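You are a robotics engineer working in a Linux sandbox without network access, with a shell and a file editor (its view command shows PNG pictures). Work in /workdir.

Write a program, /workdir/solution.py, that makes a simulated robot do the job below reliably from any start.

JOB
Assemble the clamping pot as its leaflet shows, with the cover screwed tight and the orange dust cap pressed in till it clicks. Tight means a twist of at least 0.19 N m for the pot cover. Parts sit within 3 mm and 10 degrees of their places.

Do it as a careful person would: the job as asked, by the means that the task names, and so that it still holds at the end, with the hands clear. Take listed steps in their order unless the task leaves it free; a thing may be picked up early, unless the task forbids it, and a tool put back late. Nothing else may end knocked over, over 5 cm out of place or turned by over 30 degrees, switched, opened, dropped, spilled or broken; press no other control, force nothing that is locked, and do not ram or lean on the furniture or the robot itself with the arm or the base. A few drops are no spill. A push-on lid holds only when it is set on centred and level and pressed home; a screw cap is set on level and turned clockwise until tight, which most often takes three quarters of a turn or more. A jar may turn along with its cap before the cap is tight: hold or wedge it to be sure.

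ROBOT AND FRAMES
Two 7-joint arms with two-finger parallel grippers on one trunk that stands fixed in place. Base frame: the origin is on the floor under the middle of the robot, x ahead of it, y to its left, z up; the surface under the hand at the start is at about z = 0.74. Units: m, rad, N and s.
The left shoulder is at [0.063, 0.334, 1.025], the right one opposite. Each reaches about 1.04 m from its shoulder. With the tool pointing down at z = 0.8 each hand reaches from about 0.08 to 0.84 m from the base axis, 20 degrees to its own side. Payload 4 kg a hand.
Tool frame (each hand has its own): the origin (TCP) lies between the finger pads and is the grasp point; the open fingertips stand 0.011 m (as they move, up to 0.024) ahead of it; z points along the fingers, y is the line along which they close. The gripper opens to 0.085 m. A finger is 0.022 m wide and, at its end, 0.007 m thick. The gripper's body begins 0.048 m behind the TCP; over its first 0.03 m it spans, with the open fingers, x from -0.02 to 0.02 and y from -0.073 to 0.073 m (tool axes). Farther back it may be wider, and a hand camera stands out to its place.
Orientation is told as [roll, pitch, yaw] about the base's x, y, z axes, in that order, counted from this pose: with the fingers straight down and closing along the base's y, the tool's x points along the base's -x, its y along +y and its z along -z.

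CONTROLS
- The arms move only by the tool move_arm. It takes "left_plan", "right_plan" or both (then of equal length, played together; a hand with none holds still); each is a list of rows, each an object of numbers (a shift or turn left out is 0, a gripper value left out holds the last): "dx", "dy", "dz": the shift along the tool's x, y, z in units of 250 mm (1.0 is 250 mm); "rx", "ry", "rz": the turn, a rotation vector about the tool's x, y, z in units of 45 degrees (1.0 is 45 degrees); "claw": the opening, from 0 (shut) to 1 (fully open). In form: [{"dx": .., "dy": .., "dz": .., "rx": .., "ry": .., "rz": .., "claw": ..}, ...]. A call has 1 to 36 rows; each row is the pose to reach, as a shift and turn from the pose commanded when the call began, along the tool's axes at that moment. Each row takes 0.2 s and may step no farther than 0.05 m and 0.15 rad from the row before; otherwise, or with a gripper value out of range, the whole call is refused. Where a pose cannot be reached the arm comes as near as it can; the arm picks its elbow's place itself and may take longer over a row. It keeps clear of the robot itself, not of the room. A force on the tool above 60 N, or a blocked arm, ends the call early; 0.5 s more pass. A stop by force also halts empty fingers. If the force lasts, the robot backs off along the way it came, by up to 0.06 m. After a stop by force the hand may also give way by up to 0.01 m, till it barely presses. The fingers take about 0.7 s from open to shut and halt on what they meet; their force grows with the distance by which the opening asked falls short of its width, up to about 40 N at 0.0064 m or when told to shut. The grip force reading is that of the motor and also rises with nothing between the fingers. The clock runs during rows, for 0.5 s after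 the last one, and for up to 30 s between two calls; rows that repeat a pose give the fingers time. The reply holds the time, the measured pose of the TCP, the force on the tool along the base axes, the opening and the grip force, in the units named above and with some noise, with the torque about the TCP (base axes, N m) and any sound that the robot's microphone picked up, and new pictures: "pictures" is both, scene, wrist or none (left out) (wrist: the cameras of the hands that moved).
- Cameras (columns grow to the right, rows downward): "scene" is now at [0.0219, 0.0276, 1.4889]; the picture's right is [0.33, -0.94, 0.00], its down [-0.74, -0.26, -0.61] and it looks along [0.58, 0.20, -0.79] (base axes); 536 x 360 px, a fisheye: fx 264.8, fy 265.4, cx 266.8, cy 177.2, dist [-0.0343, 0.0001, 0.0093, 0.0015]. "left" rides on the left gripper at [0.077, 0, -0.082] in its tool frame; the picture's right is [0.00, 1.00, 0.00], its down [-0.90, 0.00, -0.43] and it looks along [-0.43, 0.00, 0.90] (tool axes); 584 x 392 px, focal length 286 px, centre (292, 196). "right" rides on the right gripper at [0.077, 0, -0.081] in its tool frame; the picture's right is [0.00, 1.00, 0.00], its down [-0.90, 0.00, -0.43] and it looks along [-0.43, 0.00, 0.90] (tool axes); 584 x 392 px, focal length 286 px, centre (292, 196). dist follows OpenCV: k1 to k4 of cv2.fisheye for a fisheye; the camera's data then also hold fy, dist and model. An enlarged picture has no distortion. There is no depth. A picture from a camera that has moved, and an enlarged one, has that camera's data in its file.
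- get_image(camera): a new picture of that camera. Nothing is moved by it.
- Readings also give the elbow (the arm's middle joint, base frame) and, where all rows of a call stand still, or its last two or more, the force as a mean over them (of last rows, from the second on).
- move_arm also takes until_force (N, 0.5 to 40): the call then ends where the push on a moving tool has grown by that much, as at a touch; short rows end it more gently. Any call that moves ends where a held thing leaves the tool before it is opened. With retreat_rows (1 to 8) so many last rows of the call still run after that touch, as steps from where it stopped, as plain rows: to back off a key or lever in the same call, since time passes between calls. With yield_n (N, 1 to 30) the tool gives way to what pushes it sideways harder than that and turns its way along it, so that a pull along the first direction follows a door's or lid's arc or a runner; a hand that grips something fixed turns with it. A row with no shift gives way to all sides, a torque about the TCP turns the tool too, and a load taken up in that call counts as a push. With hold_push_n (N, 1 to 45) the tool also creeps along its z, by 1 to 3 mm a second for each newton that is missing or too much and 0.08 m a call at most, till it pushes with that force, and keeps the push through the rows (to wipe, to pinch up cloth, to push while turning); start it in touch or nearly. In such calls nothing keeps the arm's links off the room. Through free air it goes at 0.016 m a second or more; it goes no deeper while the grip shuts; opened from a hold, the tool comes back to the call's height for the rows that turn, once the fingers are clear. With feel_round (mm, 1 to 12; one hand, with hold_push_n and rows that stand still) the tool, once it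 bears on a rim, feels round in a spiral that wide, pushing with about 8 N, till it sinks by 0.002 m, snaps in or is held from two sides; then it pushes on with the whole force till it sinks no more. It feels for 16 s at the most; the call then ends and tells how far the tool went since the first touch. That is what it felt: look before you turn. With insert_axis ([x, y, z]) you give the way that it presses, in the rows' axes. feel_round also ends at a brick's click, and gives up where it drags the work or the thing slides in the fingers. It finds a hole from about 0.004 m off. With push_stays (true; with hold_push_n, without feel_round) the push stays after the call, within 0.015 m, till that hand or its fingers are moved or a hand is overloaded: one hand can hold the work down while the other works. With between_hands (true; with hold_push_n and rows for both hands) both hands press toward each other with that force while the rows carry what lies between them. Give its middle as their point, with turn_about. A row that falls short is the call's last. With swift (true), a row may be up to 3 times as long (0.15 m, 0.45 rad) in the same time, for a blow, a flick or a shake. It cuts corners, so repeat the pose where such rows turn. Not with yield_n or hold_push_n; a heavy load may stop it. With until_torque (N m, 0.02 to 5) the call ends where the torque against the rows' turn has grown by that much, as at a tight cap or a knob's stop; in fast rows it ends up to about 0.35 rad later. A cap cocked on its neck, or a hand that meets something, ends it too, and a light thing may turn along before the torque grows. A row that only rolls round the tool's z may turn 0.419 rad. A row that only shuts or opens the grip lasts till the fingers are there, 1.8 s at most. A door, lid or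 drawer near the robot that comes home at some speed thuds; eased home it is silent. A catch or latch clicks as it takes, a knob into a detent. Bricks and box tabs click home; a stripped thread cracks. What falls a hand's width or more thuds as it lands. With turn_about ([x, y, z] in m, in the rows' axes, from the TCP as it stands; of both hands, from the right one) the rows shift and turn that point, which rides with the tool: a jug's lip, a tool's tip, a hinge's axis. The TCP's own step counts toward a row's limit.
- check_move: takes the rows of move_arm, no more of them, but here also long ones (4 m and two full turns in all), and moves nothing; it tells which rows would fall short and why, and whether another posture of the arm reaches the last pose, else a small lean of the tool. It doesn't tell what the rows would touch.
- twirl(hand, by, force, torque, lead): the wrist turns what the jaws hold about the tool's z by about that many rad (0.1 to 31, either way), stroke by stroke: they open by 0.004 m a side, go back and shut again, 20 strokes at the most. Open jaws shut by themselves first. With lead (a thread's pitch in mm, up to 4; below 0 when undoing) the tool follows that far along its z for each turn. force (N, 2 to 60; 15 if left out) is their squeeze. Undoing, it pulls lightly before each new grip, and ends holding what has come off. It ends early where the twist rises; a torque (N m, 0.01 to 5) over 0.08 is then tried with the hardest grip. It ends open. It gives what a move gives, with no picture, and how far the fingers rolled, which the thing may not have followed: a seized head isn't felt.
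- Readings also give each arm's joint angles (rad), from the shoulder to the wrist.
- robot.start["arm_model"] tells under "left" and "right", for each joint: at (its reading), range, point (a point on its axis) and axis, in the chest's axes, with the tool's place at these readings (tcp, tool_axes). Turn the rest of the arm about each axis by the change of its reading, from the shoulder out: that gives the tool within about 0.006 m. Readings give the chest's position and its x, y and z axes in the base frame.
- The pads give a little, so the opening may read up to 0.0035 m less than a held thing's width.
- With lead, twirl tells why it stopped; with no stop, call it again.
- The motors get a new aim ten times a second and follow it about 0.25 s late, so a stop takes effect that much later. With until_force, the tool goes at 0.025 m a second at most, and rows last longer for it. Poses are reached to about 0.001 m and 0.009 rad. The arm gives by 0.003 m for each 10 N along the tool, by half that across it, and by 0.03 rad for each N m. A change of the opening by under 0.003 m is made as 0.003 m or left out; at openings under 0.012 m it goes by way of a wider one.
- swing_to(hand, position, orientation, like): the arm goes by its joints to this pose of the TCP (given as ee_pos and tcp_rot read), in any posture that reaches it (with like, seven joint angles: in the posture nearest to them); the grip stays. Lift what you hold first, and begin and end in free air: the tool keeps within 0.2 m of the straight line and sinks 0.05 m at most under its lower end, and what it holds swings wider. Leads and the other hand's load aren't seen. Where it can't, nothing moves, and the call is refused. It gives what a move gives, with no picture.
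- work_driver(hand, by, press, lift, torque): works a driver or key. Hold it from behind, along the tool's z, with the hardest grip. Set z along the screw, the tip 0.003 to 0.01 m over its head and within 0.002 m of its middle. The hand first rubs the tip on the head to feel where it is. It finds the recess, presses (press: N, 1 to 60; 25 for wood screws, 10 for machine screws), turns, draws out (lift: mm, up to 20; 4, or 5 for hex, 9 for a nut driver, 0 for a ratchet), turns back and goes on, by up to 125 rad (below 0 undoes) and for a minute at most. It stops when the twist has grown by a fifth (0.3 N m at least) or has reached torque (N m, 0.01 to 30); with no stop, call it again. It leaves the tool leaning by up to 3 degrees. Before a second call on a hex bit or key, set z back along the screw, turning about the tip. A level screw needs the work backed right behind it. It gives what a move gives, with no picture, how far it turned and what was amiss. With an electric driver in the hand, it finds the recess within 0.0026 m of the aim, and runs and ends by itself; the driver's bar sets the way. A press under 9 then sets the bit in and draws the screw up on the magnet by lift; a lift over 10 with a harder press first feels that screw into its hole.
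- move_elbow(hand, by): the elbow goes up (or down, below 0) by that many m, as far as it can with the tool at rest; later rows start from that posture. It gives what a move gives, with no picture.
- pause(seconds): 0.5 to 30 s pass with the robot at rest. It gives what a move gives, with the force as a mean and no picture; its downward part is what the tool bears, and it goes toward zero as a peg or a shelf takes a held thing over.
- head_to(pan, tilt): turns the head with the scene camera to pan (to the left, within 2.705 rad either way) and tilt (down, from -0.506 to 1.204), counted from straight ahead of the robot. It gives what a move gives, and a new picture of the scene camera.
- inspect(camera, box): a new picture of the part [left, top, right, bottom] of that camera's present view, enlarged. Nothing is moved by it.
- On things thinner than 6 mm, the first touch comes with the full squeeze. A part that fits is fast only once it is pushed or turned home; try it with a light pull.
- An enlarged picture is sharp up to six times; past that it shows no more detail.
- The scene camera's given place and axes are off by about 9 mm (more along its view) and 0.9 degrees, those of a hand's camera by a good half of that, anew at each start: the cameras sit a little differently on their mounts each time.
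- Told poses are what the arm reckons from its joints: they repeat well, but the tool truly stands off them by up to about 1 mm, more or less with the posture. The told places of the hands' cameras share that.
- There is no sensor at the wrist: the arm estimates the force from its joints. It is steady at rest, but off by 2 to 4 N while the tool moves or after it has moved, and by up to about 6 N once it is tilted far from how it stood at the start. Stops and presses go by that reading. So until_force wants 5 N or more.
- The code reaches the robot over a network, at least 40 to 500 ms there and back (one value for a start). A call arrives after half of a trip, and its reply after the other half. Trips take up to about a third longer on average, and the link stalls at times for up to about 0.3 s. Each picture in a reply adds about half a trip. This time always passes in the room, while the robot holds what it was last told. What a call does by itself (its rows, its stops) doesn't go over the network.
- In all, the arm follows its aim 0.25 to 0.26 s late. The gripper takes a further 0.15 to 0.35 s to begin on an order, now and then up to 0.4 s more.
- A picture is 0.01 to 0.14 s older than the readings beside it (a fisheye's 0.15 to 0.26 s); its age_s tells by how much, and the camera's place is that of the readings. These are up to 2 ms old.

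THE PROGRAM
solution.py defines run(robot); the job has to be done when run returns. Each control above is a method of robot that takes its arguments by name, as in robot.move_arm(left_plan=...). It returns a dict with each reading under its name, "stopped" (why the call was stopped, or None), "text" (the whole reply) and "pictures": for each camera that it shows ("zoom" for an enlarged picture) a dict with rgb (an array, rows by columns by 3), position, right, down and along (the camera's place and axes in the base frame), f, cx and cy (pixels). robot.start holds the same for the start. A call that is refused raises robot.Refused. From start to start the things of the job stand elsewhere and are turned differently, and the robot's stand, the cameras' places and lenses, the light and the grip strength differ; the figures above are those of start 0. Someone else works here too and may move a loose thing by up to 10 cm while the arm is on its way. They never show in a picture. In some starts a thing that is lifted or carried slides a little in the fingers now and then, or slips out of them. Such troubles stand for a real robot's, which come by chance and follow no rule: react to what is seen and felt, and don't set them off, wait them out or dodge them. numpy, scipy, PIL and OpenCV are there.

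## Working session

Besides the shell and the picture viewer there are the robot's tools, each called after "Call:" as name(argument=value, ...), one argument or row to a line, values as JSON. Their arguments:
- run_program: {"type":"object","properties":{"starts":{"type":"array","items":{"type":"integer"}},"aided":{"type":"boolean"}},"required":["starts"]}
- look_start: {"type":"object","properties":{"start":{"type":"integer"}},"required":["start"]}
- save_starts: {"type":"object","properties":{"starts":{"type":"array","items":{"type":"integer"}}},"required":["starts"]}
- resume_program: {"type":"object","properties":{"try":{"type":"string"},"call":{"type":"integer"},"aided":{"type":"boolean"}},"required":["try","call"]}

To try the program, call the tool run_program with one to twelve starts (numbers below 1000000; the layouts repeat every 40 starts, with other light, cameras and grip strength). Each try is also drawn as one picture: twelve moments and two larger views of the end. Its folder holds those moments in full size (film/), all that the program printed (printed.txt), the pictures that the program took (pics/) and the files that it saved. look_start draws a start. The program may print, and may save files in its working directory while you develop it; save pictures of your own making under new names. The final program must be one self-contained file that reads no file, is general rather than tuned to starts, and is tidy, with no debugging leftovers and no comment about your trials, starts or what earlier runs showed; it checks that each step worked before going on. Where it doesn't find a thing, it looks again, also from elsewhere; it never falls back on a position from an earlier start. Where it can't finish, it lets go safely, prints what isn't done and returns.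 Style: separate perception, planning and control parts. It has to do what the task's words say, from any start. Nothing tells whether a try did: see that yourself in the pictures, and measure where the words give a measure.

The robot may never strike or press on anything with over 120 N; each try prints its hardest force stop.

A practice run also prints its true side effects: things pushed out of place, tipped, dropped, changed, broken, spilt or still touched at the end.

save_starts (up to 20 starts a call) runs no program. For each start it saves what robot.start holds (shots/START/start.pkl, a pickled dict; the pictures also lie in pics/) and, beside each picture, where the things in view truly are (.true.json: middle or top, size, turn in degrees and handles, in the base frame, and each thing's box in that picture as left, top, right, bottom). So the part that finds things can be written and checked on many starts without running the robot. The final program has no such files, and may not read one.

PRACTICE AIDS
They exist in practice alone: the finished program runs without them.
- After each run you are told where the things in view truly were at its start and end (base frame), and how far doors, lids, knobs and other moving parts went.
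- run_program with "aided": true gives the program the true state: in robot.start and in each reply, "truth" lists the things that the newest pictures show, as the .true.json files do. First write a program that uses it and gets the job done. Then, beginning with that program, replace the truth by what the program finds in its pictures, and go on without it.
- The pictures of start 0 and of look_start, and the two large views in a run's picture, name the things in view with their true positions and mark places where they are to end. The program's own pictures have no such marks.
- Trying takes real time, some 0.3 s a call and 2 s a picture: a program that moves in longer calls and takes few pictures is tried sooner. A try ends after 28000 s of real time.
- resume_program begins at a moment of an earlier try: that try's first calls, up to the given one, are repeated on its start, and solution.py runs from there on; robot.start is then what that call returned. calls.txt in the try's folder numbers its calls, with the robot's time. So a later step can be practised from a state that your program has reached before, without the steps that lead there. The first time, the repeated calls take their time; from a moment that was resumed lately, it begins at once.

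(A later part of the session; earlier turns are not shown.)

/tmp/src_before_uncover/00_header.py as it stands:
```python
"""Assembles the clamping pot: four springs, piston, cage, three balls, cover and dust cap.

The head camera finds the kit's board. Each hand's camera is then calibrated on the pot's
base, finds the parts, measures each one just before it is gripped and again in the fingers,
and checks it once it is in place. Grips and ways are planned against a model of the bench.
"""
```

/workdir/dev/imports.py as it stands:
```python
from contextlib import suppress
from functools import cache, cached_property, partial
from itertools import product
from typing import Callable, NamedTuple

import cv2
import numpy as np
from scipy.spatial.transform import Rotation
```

Call:
resume_program(
  try="064_start412",
  call=284,
)

```text
start 412: the program ran to its end; ended at 671 s after 44 calls; force stops 0; side effects: none; picture: runs/066_start412/film.png
truly, at the start (base frame, m): die spring middle [0.601, 0.341, 0.759], turned -172.0 degrees; die spring middle [0.562, 0.372, 0.751], turned 79.0 degrees; die spring middle [0.66, 0.373, 0.751], turned -83.0 degrees; die spring middle [0.627, 0.129, 0.759], turned 119.0 degrees; pot piston middle [0.463, 0.337, 0.756], turned -55.0 degrees; ball cage middle [0.469, 0.138, 0.753], turned -17.0 degrees; steel ball middle [0.543, 0.104, 0.754], turned -36.0 degrees; steel ball middle [0.613, 0.383, 0.746], turned -10.0 degrees; pot cover middle [0.571, -0.269, 0.783], turned 124.0 degrees; dust cap middle [0.639, -0.087, 0.759], turned -88.0 degrees; clamping pot base middle [0.55, 0.02, 0.772], turned -90.0 degrees; pot kit board middle [0.52, 0.02, 0.75], turned -90.0 degrees; sliding jaw middle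 [0.61, 0.528, 0.751], turned 92.0 degrees; clamping knob middle [0.697, 0.508, 0.758], turned -90.0 degrees; leaflet middle [0.809, -0.177, 0.873], turned -93.0 degrees; fixed jaw middle [0.61, 0.592, 0.751], turned 92.0 degrees
truly, at the end (base frame, m): die spring middle [0.536, 0.035, 0.772], turned 149.0 degrees; die spring middle [0.565, 0.035, 0.772], turned 176.0 degrees; pot piston middle [0.55, 0.02, 0.791], turned -68.0 degrees; ball cage middle [0.551, 0.019, 0.799], turned 30.0 degrees; steel ball middle [0.689, 0.212, 0.746], turned 169.0 degrees; pot cover middle [0.571, -0.269, 0.783], turned 124.0 degrees; towel middle [0.798, 0.247, 0.757], its own corners [[0.732, 0.236, 0.741], [0.77, 0.142, 0.757], [0.856, 0.156, 0.741], [0.887, 0.356, 0.741]], 26% lying open; clamping pot base middle [0.55, 0.02, 0.772], turned -90.0 degrees; pot kit board middle [0.52, 0.02, 0.75], turned -90.0 degrees; clamping knob middle [0.697, 0.508, 0.758], turned -90.0 degrees; sliding jaw middle [0.61, 0.528, 0.751], turned 92.0 degrees; aluminium billet middle [0.701, 0.59, 0.757], turned 2.0 degrees; fixed jaw middle [0.61, 0.592, 0.751], turned 92.0 degrees; leaflet middle [0.809, -0.177, 0.873], turned -93.0 degrees
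doesn't look as it did from above; Setback: the ball doesn't look as it did from above; Setback: the ball doesn't look as it did from above; Setback: the ball doesn't look as it did from above; CRASH a:job.bring(BALL,job.bench.base@Pose([-.1,.1,.006])),tries=8); job.withdraw()
    ~~~~~~~~~~~^^^^^^^^^^^^^^^^^^^^^^^^^^^^^^^^^^^^^^^^^^^^^^^^^^^^^^^^^^^^^^^^^^^
  File "solution.py", line 1968, in attempt
    raise Unfinished(reason)
<run_path>.Unfinished: the ball doesn't look as it did from above
```

```bash
cd /workdir && grep "measure\|MOVE\|fingers\|inhand\|empty\|!" runs/066_start412/log.txt | cut -c1-150 | head -20
```

```text
 576.0 #8   measure ball [139.4, 192.4, -2.0] t0 y0 d [0.7, 0.3, -0.0] q0.23 
 576.0 #8    ! the ball doesn't look as it did from above q [0.2, 1.0, 0.04, 1.01, -0.04, 1.13, -0.16] at [686.0, 213.0, 807.0]
 586.7 #13   measure ball [139.4, 192.8, -2.0] t0 y-0 d [0.8, 0.1, -0.0] q0.17 
 586.7 #13    ! the ball doesn't look as it did from above q [0.2, 1.0, 0.04, 1.02, -0.04, 1.12, -0.16] at [685.0, 213.0, 808.0]
 599.6 #18   measure ball [139.3, 192.5, -2.0] t0 y-0 d [0.7, 0.4, 0.0] q0.27 
 599.6 #18    ! the ball doesn't look as it did from above q [0.21, 1.0, 0.07, 1.02, -0.06, 1.11, -0.15] at [686.0, 213.0, 808.0]
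 612.9 #23   measure ball [139.4, 192.7, -2.0] t0 y-0 d [0.9, 0.1, -0.0] q0.17 
 612.9 #23    ! the ball doesn't look as it did from above q [0.21, 1.0, 0.07, 1.01, -0.06, 1.14, -0.15] at [686.0, 214.0, 807.0]
 626.7 #28   measure ball [139.5, 192.1, -2.0] t0 y-0 d [0.9, -0.2, -0.0] q0.16 
 626.7 #28    ! the ball doesn't look as it did from above q [0.22, 1.0, 0.08, 1.01, -0.06, 1.13, -0.15] at [686.0, 213.0, 808.0]
 640.6 #33   measure ball [139.2, 192.5, -2.0] t0 y-0 d [0.6, 0.3, 0.0] q0.27 
 640.6 #33    ! the ball doesn't look as it did from above q [0.21, 1.0, 0.07, 1.02, -0.07, 1.12, -0.14] at [686.0, 213.0, 808.0]
 654.7 #38   measure ball [139.5, 192.1, -2.0] t0 y-0 d [0.8, 0.2, -0.0] q0.16 
 654.7 #38    ! the ball doesn't look as it did from above q [0.22, 1.01, 0.08, 1.0, -0.07, 1.14, -0.15] at [686.0, 213.0, 807.0]
 668.7 #43   measure ball [139.4, 192.5, -2.0] t0 y0 d [0.7, 0.0, 0.0] q0.19 
 668.7 #43    ! the ball doesn't look as it did from above q [0.21, 1.0, 0.07, 1.01, -0.08, 1.13, -0.14] at [686.0, 213.0, 807.0]
```

```bash
cd /workdir && ls && cat build.sh && wc -l src/* && cat src/50_job.py
```

```text
build.sh
cal_r0.pkl
dev
dist.py
exp.sh
fit1.py
fitlib.py
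lib2.py
lib_explore.py
logm.py
mont.py
pics
runs
shots
solution.py
src
start0
v
#!/bin/bash
cd /workdir
{ cat src/00_header.py dev/imports.py; for f in src/[1-9]*.py; do [ $f = src/10_geometry.py ] && printf '\n' || printf '\n\n'; cat $f; done; [ "$1" = final ] || cat dev/wrap.py; } > solution.py
python -c "import ast;ast.parse(open('/workdir/solution.py').read())" && wc -l solution.py
     7 src/00_header.py
   107 src/10_geometry.py
   186 src/15_kit.py
   257 src/20_vision.py
   431 src/25_finding.py
   468 src/30_planning.py
   144 src/40_control.py
   470 src/50_job.py
  2070 total
# ======================================================================================
# The job
# ======================================================================================

# Where the hands' cameras look for parts, in the base's axes: first over the board, then round it.
NEAR_SPOTS = [(0.06, -0.2), (-0.11, -0.2), (-0.03, 0.0), (-0.11, 0.23), (0.07, 0.23)]
FAR_SPOTS = [(0.17, 0.2), (0.05, 0.4), (-0.12, 0.4), (-0.2, 0.2), (-0.2, -0.1), (-0.05, -0.36), (0.12, -0.05)]
# Where they look, from low down and in which direction, for a ball that has rolled under something.
LOW_SPOTS = [(0.19, 0.24, 0), (0.19, 0.17, 0.3), (0.2, 0.3, -0.5), (0.2, 0.1, 0.5), (0.2, 0.22, 0.4), (0.22, 0.37, 0)]
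SAFE_HEIGHT = TABLE_TOP + 0.09
TIGHT_TORQUE = 0.35


class Job:
    """Assembles the pot step by step, checking each step by touch and by eye."""

    def __init__(self, robot):
        self.robot = robot
        self.arms = [Arm(robot, "right"), Arm(robot, "left")]
        self.arm, self.bench = self.arms[0], None
        self.load, self.pot_unchecked = None, False

    # ---- Getting about

    def use(self, arm):
        """Makes an arm the working one; the other goes out of the way."""
        if arm is not self.arm:
            self.withdraw()
            self.arm = arm

    def withdraw(self):
        if not self.arm.parked:
            if self.bench:
                self.travel(self.arm.rest, FULL_OPENING)
            self.arm.park()

    def outline(self, width):
        """Points on the working hand and on what it holds."""
        points = hand_points(round(width, 3), round(width, 3))
        return points if self.load is None else np.vstack([points, self.load.pose.apply(self.load.part.surface)])

    def travel(self, goal, width=None):
        """Takes the working hand to a pose over the top of everything known."""
        arm, solids = self.arm, self.bench.solids()
        points = np.vstack([self.outline(arm.width), self.outline(width or arm.width)])
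        step, above = (0.025, 0.012) if self.load or gap(arm.aim.p, goal.p) < 0.1 else (0.038, 0.05)
        arm.follow(plan_route(arm.reach, solids, arm.aim, goal, points, step, above), width)

    # ---- Looking

    def view(self, point, field, distance, yaw=None, slant=0.25, pitch=0.25):
        """Takes the working hand's camera over a point and returns its picture."""
        yaw = self.arm.reach.azimuth(point) + np.pi if yaw is None else yaw
        tool = plan_view(self.arm, self.bench.solids(), point, distance, yaw, slant, pitch)
        if tool is None:
            raise Setback(f"the {self.arm.side} camera can't be brought over {np.round(point, 2)}")
        self.travel(tool, FULL_OPENING)
        return self.arm.look(point, field)

    def nearest_arm(self, point):
        return min(self.arms, key=lambda arm: gap(arm.reach.shoulder, point) + 0.04 * arm.parked)

    def survey(self, point):
        """Takes a wide look at the loose parts round a point."""
        self.use(self.nearest_arm(point))
        view = self.view(np.r_[point[:2], BOARD_TOP], 0.40, 0.35, yaw=np.pi)
        self.bench.update(view)
        return view

    def look_down(self, point, part):
        """Takes a close look from straight above; returns it with the parts of a kind that it shows."""
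        view = self.view(point, 0.18, 0.2 + part.half_height)
        fresh = self.bench.update(view, point[2] - part.half_height)
        return view, sorted((seen for seen in fresh if seen.part is part), key=lambda seen: gap(seen.pose.p, point))

    def look_under(self, point, yaw):
        """Looks from low down for a ball that is hidden from above, and returns it or None."""
        plan = plan_low_view(self.arms, self.bench.solids(), point, yaw)
        if plan is None:
            return None
        self.use(plan[0])
        self.travel(plan[1], FULL_OPENING)
        seen = find_tucked_ball(self.arm.look(point, 0.2), self.bench, point)
        return seen and find_tucked_ball(self.arm.look(seen.pose.p, 0.09), self.bench, seen.pose.p)

    def search(self, part):
        """The loose parts of a kind, looked for all over the bench if none is known."""
        base = self.bench.base
        spots = [base.apply([*spot, 0]) for spot in NEAR_SPOTS + FAR_SPOTS]
        low_spots = [(base.apply([x, y, 0]), base.yaw + yaw) for x, y, yaw in LOW_SPOTS if part is BALL]
        while not any(seen.part is part for seen in self.bench.loose):
            if spots:
                with suppress(Setback):
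                    self.survey(spots.pop(0))
            elif low_spots:
                self.uncover(*low_spots.pop(0))
            else:
                raise Unfinished(f"no loose {part.name} is to be found")
        return [seen for seen in self.bench.loose if seen.part is part]

    # ---- Getting ready

    def prepare(self):
        """Finds the board, sets both hands' cameras right on the base and looks over the parts."""
        for arm in self.arms:
            arm.park()
        for pan, tilt in [(-0.1, 0.85), (0.3, 0.85), (-0.5, 0.85), (0.0, 0.6), (0.0, 1.1), (0.8, 0.8), (-0.9, 0.8)]:
            picture = self.robot.head_to(pan=pan, tilt=tilt)["pictures"]["scene"]
            scene = View(picture, colour_gains(picture["rgb"]))
            rough = find_board(scene)
            if rough:
                break
        else:
            raise Unfinished("the board is not to be found")
        self.bench = Bench(rough, find_leaflet(scene, rough))
        bases, views = [], []
        for arm in self.arms:
            bases.append(self.attempt(lambda: self.calibrate(arm)))
            self.bench.base = Pose(bases[0].p, self.bench.base.R)
            arm.offset = bases[-1].p - bases[0].p
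            arm.aim = arm.pose
            for spot in NEAR_SPOTS:
                if (spot[1] > 0) == (arm.side == "left"):
                    views.append(self.attempt(lambda: self.survey(self.bench.base.apply([*spot, 0]))))
        self.bench.base, _ = fit_pose(views, BOARD, self.bench.base, [0, 0, 0, 0, 0, 0.03], 6 * MM)

    def calibrate(self, arm):
        """Corrects an arm's camera and returns where that arm finds the base."""
        self.use(arm)
        arm.skew, views, poses = Pose(), [], []
        boss = self.bench.base.p + UP * 22 * MM
        arm.gains = arm.gains * gains_by_board(self.view(boss, 0.4, 0.28), self.bench.base)
        for field, distance, twist, slant, pitch in [(0.3, 0.28, 0, 0.25, 0.25), (0.2, 0.2, 0, 0.25, 0.25),
                                                     (0.18, 0.19, -1.9, 0.45, 0), (0.18, 0.18, 0, 0.45, 0),
                                                     (0.18, 0.19, 1.9, 0.45, 0)]:
            view = self.view(boss, field, distance, arm.reach.azimuth(boss) + np.pi + twist, slant, pitch)
            pose = find_base(view, self.bench.base)
            if pose:
                boss = boss if views else view.along_ray(pose.p + UP * 22 * MM, boss[2])
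                views.append(view)
                poses.append(pose)
        if len(views) < 4:
            raise Setback("the base is not seen clearly")
        arm.skew, base, quality = calibrate(views, poses)
        if quality < 0.6:
            raise Setback("the views of the base disagree")
        return base

    # ---- Moving one part

    def bring(self, part, seat):
        """Makes one move towards a loose part's being in a seat."""
        known = sorted(self.search(part), key=lambda seen: (seen.lies, gap(seen.pose.p, seat.p)))
        moves = (plan_next_move(self.bench, self.arms, seen, seat) for seen in known)
        move = next(filter(None, moves), None)
        seen = move.seen if move and move.seen.part is part else known[0]
        self.use(move.arm if move else self.nearest_arm(seen.pose.p))
        from_above, found = self.look_down(seen.pose.p, part)
        if not found:
            self.bench.loose = [other for other in self.bench.loose if other is not seen]
            self.bench.blanks.append(seen.pose.p)
            self.survey(seen.pose.p)
            raise Setback(f"the {part.name} is no longer where it was")
        if gap(found[0].pose.p, seen.pose.p) > 0.03:
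            from_above, found = self.look_down(found[0].pose.p, part)
        seen = found[0] if found else seen
        self.bench.clutter = find_clutter(from_above, self.bench, seen)
        move = self.close_in(seen, seat, from_above)
        if move.opening:
            self.take(move)
            self.put(move)
        else:
            self.push(move)

    def close_in(self, seen, seat, from_above):
        """Hovers over the part to be moved next until a look from there confirms the plan."""
        move = None
        for _ in range(4):
            move = move or plan_next_move(self.bench, self.arms, seen, seat)
            if move is None and self.bench.clutter:
                self.bench.clutter = []
                continue
            if move is None:
                raise Setback(f"there is no way to take the {seen.part.name}")
            if move.arm is not self.arm:
                self.use(move.arm)
                from_above = self.view(move.seen.pose.p, 0.18, 0.2 + move.seen.part.half_height)
            part, points = move.seen.part, hand_points(move.opening, move.opening)
            self.travel(raised_clear(self.bench.solids(), move.pick, points, 0.02, 0.04), move.opening)
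            close_up = self.arm.look(move.seen.pose.p + UP * 0.6 * part.half_height, 0.045 + 3 * part.radius)
            measured = measure(from_above, close_up, self.bench, move.seen)
            if measured.quality < 0.35:
                self.bench.misses.append(move.pick)
                raise Setback(f"the {part.name} doesn't look as it did from above")
            move.seen.pose = measured.pose
            earlier, move = move, move.replan()
            move = move and move._replace(final=earlier.final)
            if move and angle_between(move.pick.R, earlier.pick.R) < 0.4 and gap(move.pick.p, earlier.pick.p) < 0.012:
                return move
        raise Setback(f"no steady plan to take the {seen.part.name}")

    def uncover(self, point, yaw):
        """If a ball lies under a fold of cloth near a point, sweeps it out with the fold and lays that back."""
        seen = self.look_under(point, yaw)
        plan = seen and plan_uncovering(self.bench, self.arms, seen.pose.p, yaw)
        if not plan:
            return
        arm, (pinch, *way) = plan
        self.use(arm)
        self.travel(pinch.raised(0.06), CLOTH_OPENING)
        with suppress(Setback):
            arm.feel_to(pinch.p[2], 3 * MM, 8)
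            arm.set_fingers(0.0)
            for pose in way:
                if arm.play(between(arm.reach, arm.aim, pose, 4 * MM), until_force=12):
                    break
        arm.set_fingers(CLOTH_OPENING / 2)
        arm.rise(0.05)
        if not self.look_down(seen.pose.p - 0.035 * heading(yaw), BALL)[1]:
            raise Setback("the ball doesn't show in front of the cloth")

    def descend(self, move):
        """Brings the fingers, opened for a move, down beside its part."""
        arm, part, tool = self.arm, move.seen.part, move.pick
        above = raised_clear(self.bench.solids(), tool, hand_points(move.opening, part.grip), 8 * MM, 0.008)
        self.bench.misses.append(move.pick)
        arm.go(above.at_height(arm.aim.p[2]), width=move.opening)
        arm.go(above)
        arm.home_in(above)
        arm.feel_to(tool.p[2], 2 * MM, 7)
        if arm.pose.p[2] > tool.p[2] + 2 * MM:
            raise Setback(f"the fingers met something over the {part.name}")

    def push(self, move):
        """Slowly pushes the part of a move ahead of the shut fingertips."""
        arm = self.arm
        self.descend(move)
        blocked = arm.play(between(arm.reach, arm.aim, move.place, 3 * MM), until_force=10)
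        move.seen.pose = move.goal.shifted((arm.pose.p - move.place.p) * [1, 1, 0])
        if blocked:
            raise Setback(f"the {move.seen.part.name} can't be pushed on")
        arm.rise(0.03)

    def take(self, move):
        """Grips the part of a move and lifts it clear."""
        arm, part = self.arm, move.seen.part
        self.descend(move)
        arm.set_fingers(0.0)
        closed_to, held = arm.width, between_pads(arm.pose.inverse() @ move.seen.pose)
        if abs(closed_to - part.grip) > 3 * MM:
            arm.set_fingers(move.opening)
            raise Setback(f"the fingers closed to {closed_to / MM:.0f} mm on the {part.name}")
        self.bench.remove(move.seen)
        self.bench.misses = []
        self.load = Sighting(part, held)
        self.lift(0.015)

    def lift(self, by):
        """Lifts the load, but lets it go if it holds fast."""
        part = self.load.part
        if self.arm.feel_to(self.arm.aim.p[2] + by, 4 * MM, 12):
            self.let_go()
            raise Setback(f"the {part.name} holds fast")

    def put(self, move):
        """Carries the held part to the goal of a move and lets it go there."""
        part = self.load.part
        self.pot_unchecked |= move.final
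        for _ in range(3):
            place = self.hover_over(move.goal, move.place)
            if self.lower_to(place, feel_round=move.final and part is not BALL) or not move.final:
                break
            self.lift(0.012)
        else:
            raise Setback(f"the {part.name} doesn't go into its place")
        self.let_go()

    def hover_over(self, goal, place):
        """Holds the load just over its goal, as it now sits in the fingers; returns where the tool must go."""
        arm, part, solids = self.arm, self.load.part, self.bench.solids()
        place = tool_for(goal, place, self.load.pose, part)
        self.travel(raised_clear(solids, place, self.outline(part.grip), 0.014, 0.008))
        for _ in range(3):
            if arm.width < part.grip - 4 * MM:
                raise Setback(f"the {part.name} slipped out of the fingers")
            view = arm.look((arm.pose @ self.load.pose).p + UP * 0.5 * part.half_height, 0.035 + 3 * part.radius)
            held, quality = measure_in_hand(view, part, arm.pose, self.load.pose)
            slid = np.linalg.norm(held.p - self.load.pose.p) + 0.02 * angle_between(held.R, self.load.pose.R)
            if quality > 0.35:
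                self.load.pose = held
            place = tool_for(goal, place, self.load.pose, part)
            above = raised_clear(solids, place, self.outline(part.grip), 0.008, 0.005)
            if slid < 1.5 * MM or quality <= 0.35:
                break
            self.travel(above.raised(0.003))
        arm.home_in(above)
        return place

    def lower_to(self, place, feel_round):
        """Lowers the load until it rests. Returns whether it got as deep as it should."""
        arm, part, z = self.arm, self.load.part, place.p[2]
        if arm.aim.p[2] > z + 0.02 and not arm.feel_to(z + 0.0125, 3 * MM, 7):
            arm.home_in(place.raised(0.0125))
        beyond = 0.0 if part is BALL else 3 * MM
        arm.feel_to(z - beyond, 1.2 * MM, 6)
        if arm.pose.p[2] > z + 2.5 * MM and feel_round:
            arm.play([arm.aim] * 2, hold_push_n=8, feel_round=4)
            arm.aim = arm.pose
            arm.feel_to(z - beyond, 1.2 * MM, 6)
        return arm.pose.p[2] < z + 2.5 * MM

    def let_go(self):
        """Opens the fingers a little and draws them off the part."""
        arm, part = self.arm, self.load.part
        self.bench.loose.append(Sighting(part, arm.pose @ self.load.pose))
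        self.load = None
        arm.set_fingers(parting_width(part))
        arm.rise(0.03, step=0.006)

    def recover(self):
        """After a setback: puts down what is still held, or looks where it fell, and frees the hand."""
        arm = self.arm
        if self.load and arm.width > self.load.part.grip - 4 * MM:
            held = Sighting(self.load.part, arm.pose @ self.load.pose)
            self.lower_to(self.hover_over(plan_put_down(self.bench, arm, held), arm.aim), feel_round=False)
            self.let_go()
        elif self.load:
            self.load = None
            arm.rise(0.03)
            self.survey(arm.pose.p)
        elif not arm.parked and arm.aim.p[2] < SAFE_HEIGHT + 0.03:
            arm.rise(0.04)

    def attempt(self, step, tries=4):
        """Runs a step, and runs it again after a setback."""
        for _ in range(tries):
            try:
                return step()
            except Setback as setback:
                reason = str(setback)
                print(f"Setback: {reason}")
                with suppress(Setback):
                    self.recover()
                if isinstance(setback, Cramped) and not self.load:
                    with suppress(Setback):
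                        self.withdraw()
        raise Unfinished(reason)

    # ---- The steps of the leaflet

    def empty_seats(self, part, seats):
        """Looks into the pot and returns the seats in which no such part sits as it should."""
        self.bench.fitted = [seen for seen in self.bench.fitted if seen.part is not part]
        _, found = self.look_down(np.mean([seat.p for seat in seats], axis=0), part)
        empty = []
        for seat in seats:
            sitting = [seen for seen in found if sits_in(seen, seat)]
            if sitting:
                self.bench.note_fitted(sitting[0], seat)
            else:
                empty.append(seat)
        self.pot_unchecked = False
        return empty

    def fit(self, part, seats, drop=0.0):
        """Fills seats with parts of one kind, each let go from `drop` above its seat."""
        empty, pot = list(seats), self.bench.base.p

        def advance():
            in_pot = any(seen.part is part and gap(seen.pose.p, pot) < 0.035 for seen in self.bench.loose)
            if in_pot or self.pot_unchecked:
                empty[:] = self.empty_seats(part, seats)
            if empty:
                self.bring(part, empty[0].raised(drop))

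        for _ in range(5 * len(seats) + 4):
            self.attempt(advance, tries=8)
            if not empty:
                return
        raise Unfinished(f"the {part.name} doesn't stay in its place")

    def fit_springs(self):
        self.fit(SPRING, [self.bench.base @ seat for seat in SPRING_SEATS])

    def fit_piston(self):
        self.fit(PISTON, [self.bench.base @ PISTON_SEAT])

    def fit_cage(self):
        self.fit(CAGE, [self.bench.base @ CAGE_SEAT])

    def fit_balls(self):
        cage = next(seen.pose for seen in self.bench.fitted if seen.part is CAGE)
        self.fit(BALL, [cage @ seat for seat in BALL_SEATS], drop=5 * MM)

    def screw_on_cover(self):
        self.fit(COVER, [self.bench.base @ COVER_SET_ON])
        self.attempt(self.tighten)

    def stand_over(self, tips, width):
        """Brings the upright hand's fingertips to a point on the pot's axis, from above."""
        self.use(min(self.arms, key=lambda arm: max(gap(arm.reach.shoulder, tips), 0.68) + 0.005 * arm.parked))
        tool = Pose(tips + UP * tip_ahead(width), attitude(self.arm.reach.azimuth(tips) + np.pi))
        self.travel(tool.raised(0.025), width + 0.014 * (width > 0))
        self.arm.home_in(tool.raised(0.016))
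        self.arm.feel_to(tool.p[2], 2 * MM, 7)

    def height_over(self, part, seat):
        """Draws the hand off a part and looks how high that stands over its seat."""
        self.arm.rise(0.03)
        self.arm.set_fingers(FULL_OPENING)
        return height_over(self.arm.look(seat.p + UP * 0.7 * part.half_height, 0.035 + 3 * part.radius), part, seat)

    def tighten(self):
        """Turns the cover, which is set on, until it is tight; a cocked one is turned back."""
        seat, tips = self.bench.base @ COVER_SEAT, self.bench.base.apply(COVER_SET_ON.p + UP * 24 * MM)
        self.stand_over(tips, COVER.grip)
        rolled = self.arm.twirl(36.0, TIGHT_TORQUE)
        self.arm.set_fingers(COVER.grip + 0.014)
        height = self.height_over(COVER, seat)
        if rolled is None:
            raise Setback("the cover doesn't get tight")
        if rolled < 4 * np.pi if height is None else height > 2.5 * MM:
            self.stand_over(tips, COVER.grip)
            self.arm.twirl(-rolled - 1.0, 2 * TIGHT_TORQUE)
            self.arm.set_fingers(COVER.grip + 0.014)
            raise Setback("the cover jams before it is down")
        next(seen for seen in self.bench.fitted if seen.part is COVER).pose = seat

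    def press_in_cap(self):
        for arm in self.arms:
            arm.heard = ""
        self.fit(CAP, [self.bench.base @ CAP_SET_IN])
        self.attempt(self.press)

    def press(self):
        """Presses the dust cap, which is set in, with the shut fingertips until it clicks."""
        seat = self.bench.base @ CAP_SEAT
        self.stand_over(seat.p + UP * (CAP.half_height + 3 * MM), 0.0)
        self.arm.play(between(self.arm.reach, self.arm.aim, self.arm.aim.raised(-0.022), 0.7 * MM), until_force=22)
        self.arm.go(self.arm.aim.at_height(self.arm.pose.p[2] + 3 * MM))
        height = self.height_over(CAP, seat)
        if not any("snap" in arm.heard for arm in self.arms) and (height is None or height > 0.6 * MM):
            raise Setback("the dust cap doesn't click in")

    def finish(self):
        """Leaves nothing in the hands, and the hands clear of the work."""
        with suppress(Setback):
            self.recover()
        with suppress(Setback):
            self.withdraw()


def run(robot):
    job = Job(robot)
    steps = [
        ("find the base on its board", job.prepare),
        ("put the four springs into the base", job.fit_springs),
        ("put the piston on the post", job.fit_piston),
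        ("put the cage on the piston", job.fit_cage),
        ("put the three balls into the cage", job.fit_balls),
        ("screw the cover tight", job.screw_on_cover),
        ("press the dust cap in", job.press_in_cap),
    ]
    try:
        while steps:
            steps[0][1]()
            print(f"Done: {steps.pop(0)[0]}.")
    except (Unfinished, Setback) as reason:
        print(f"Not done: {'; '.join(name for name, _ in steps)} ({reason}).")
    job.finish()
```

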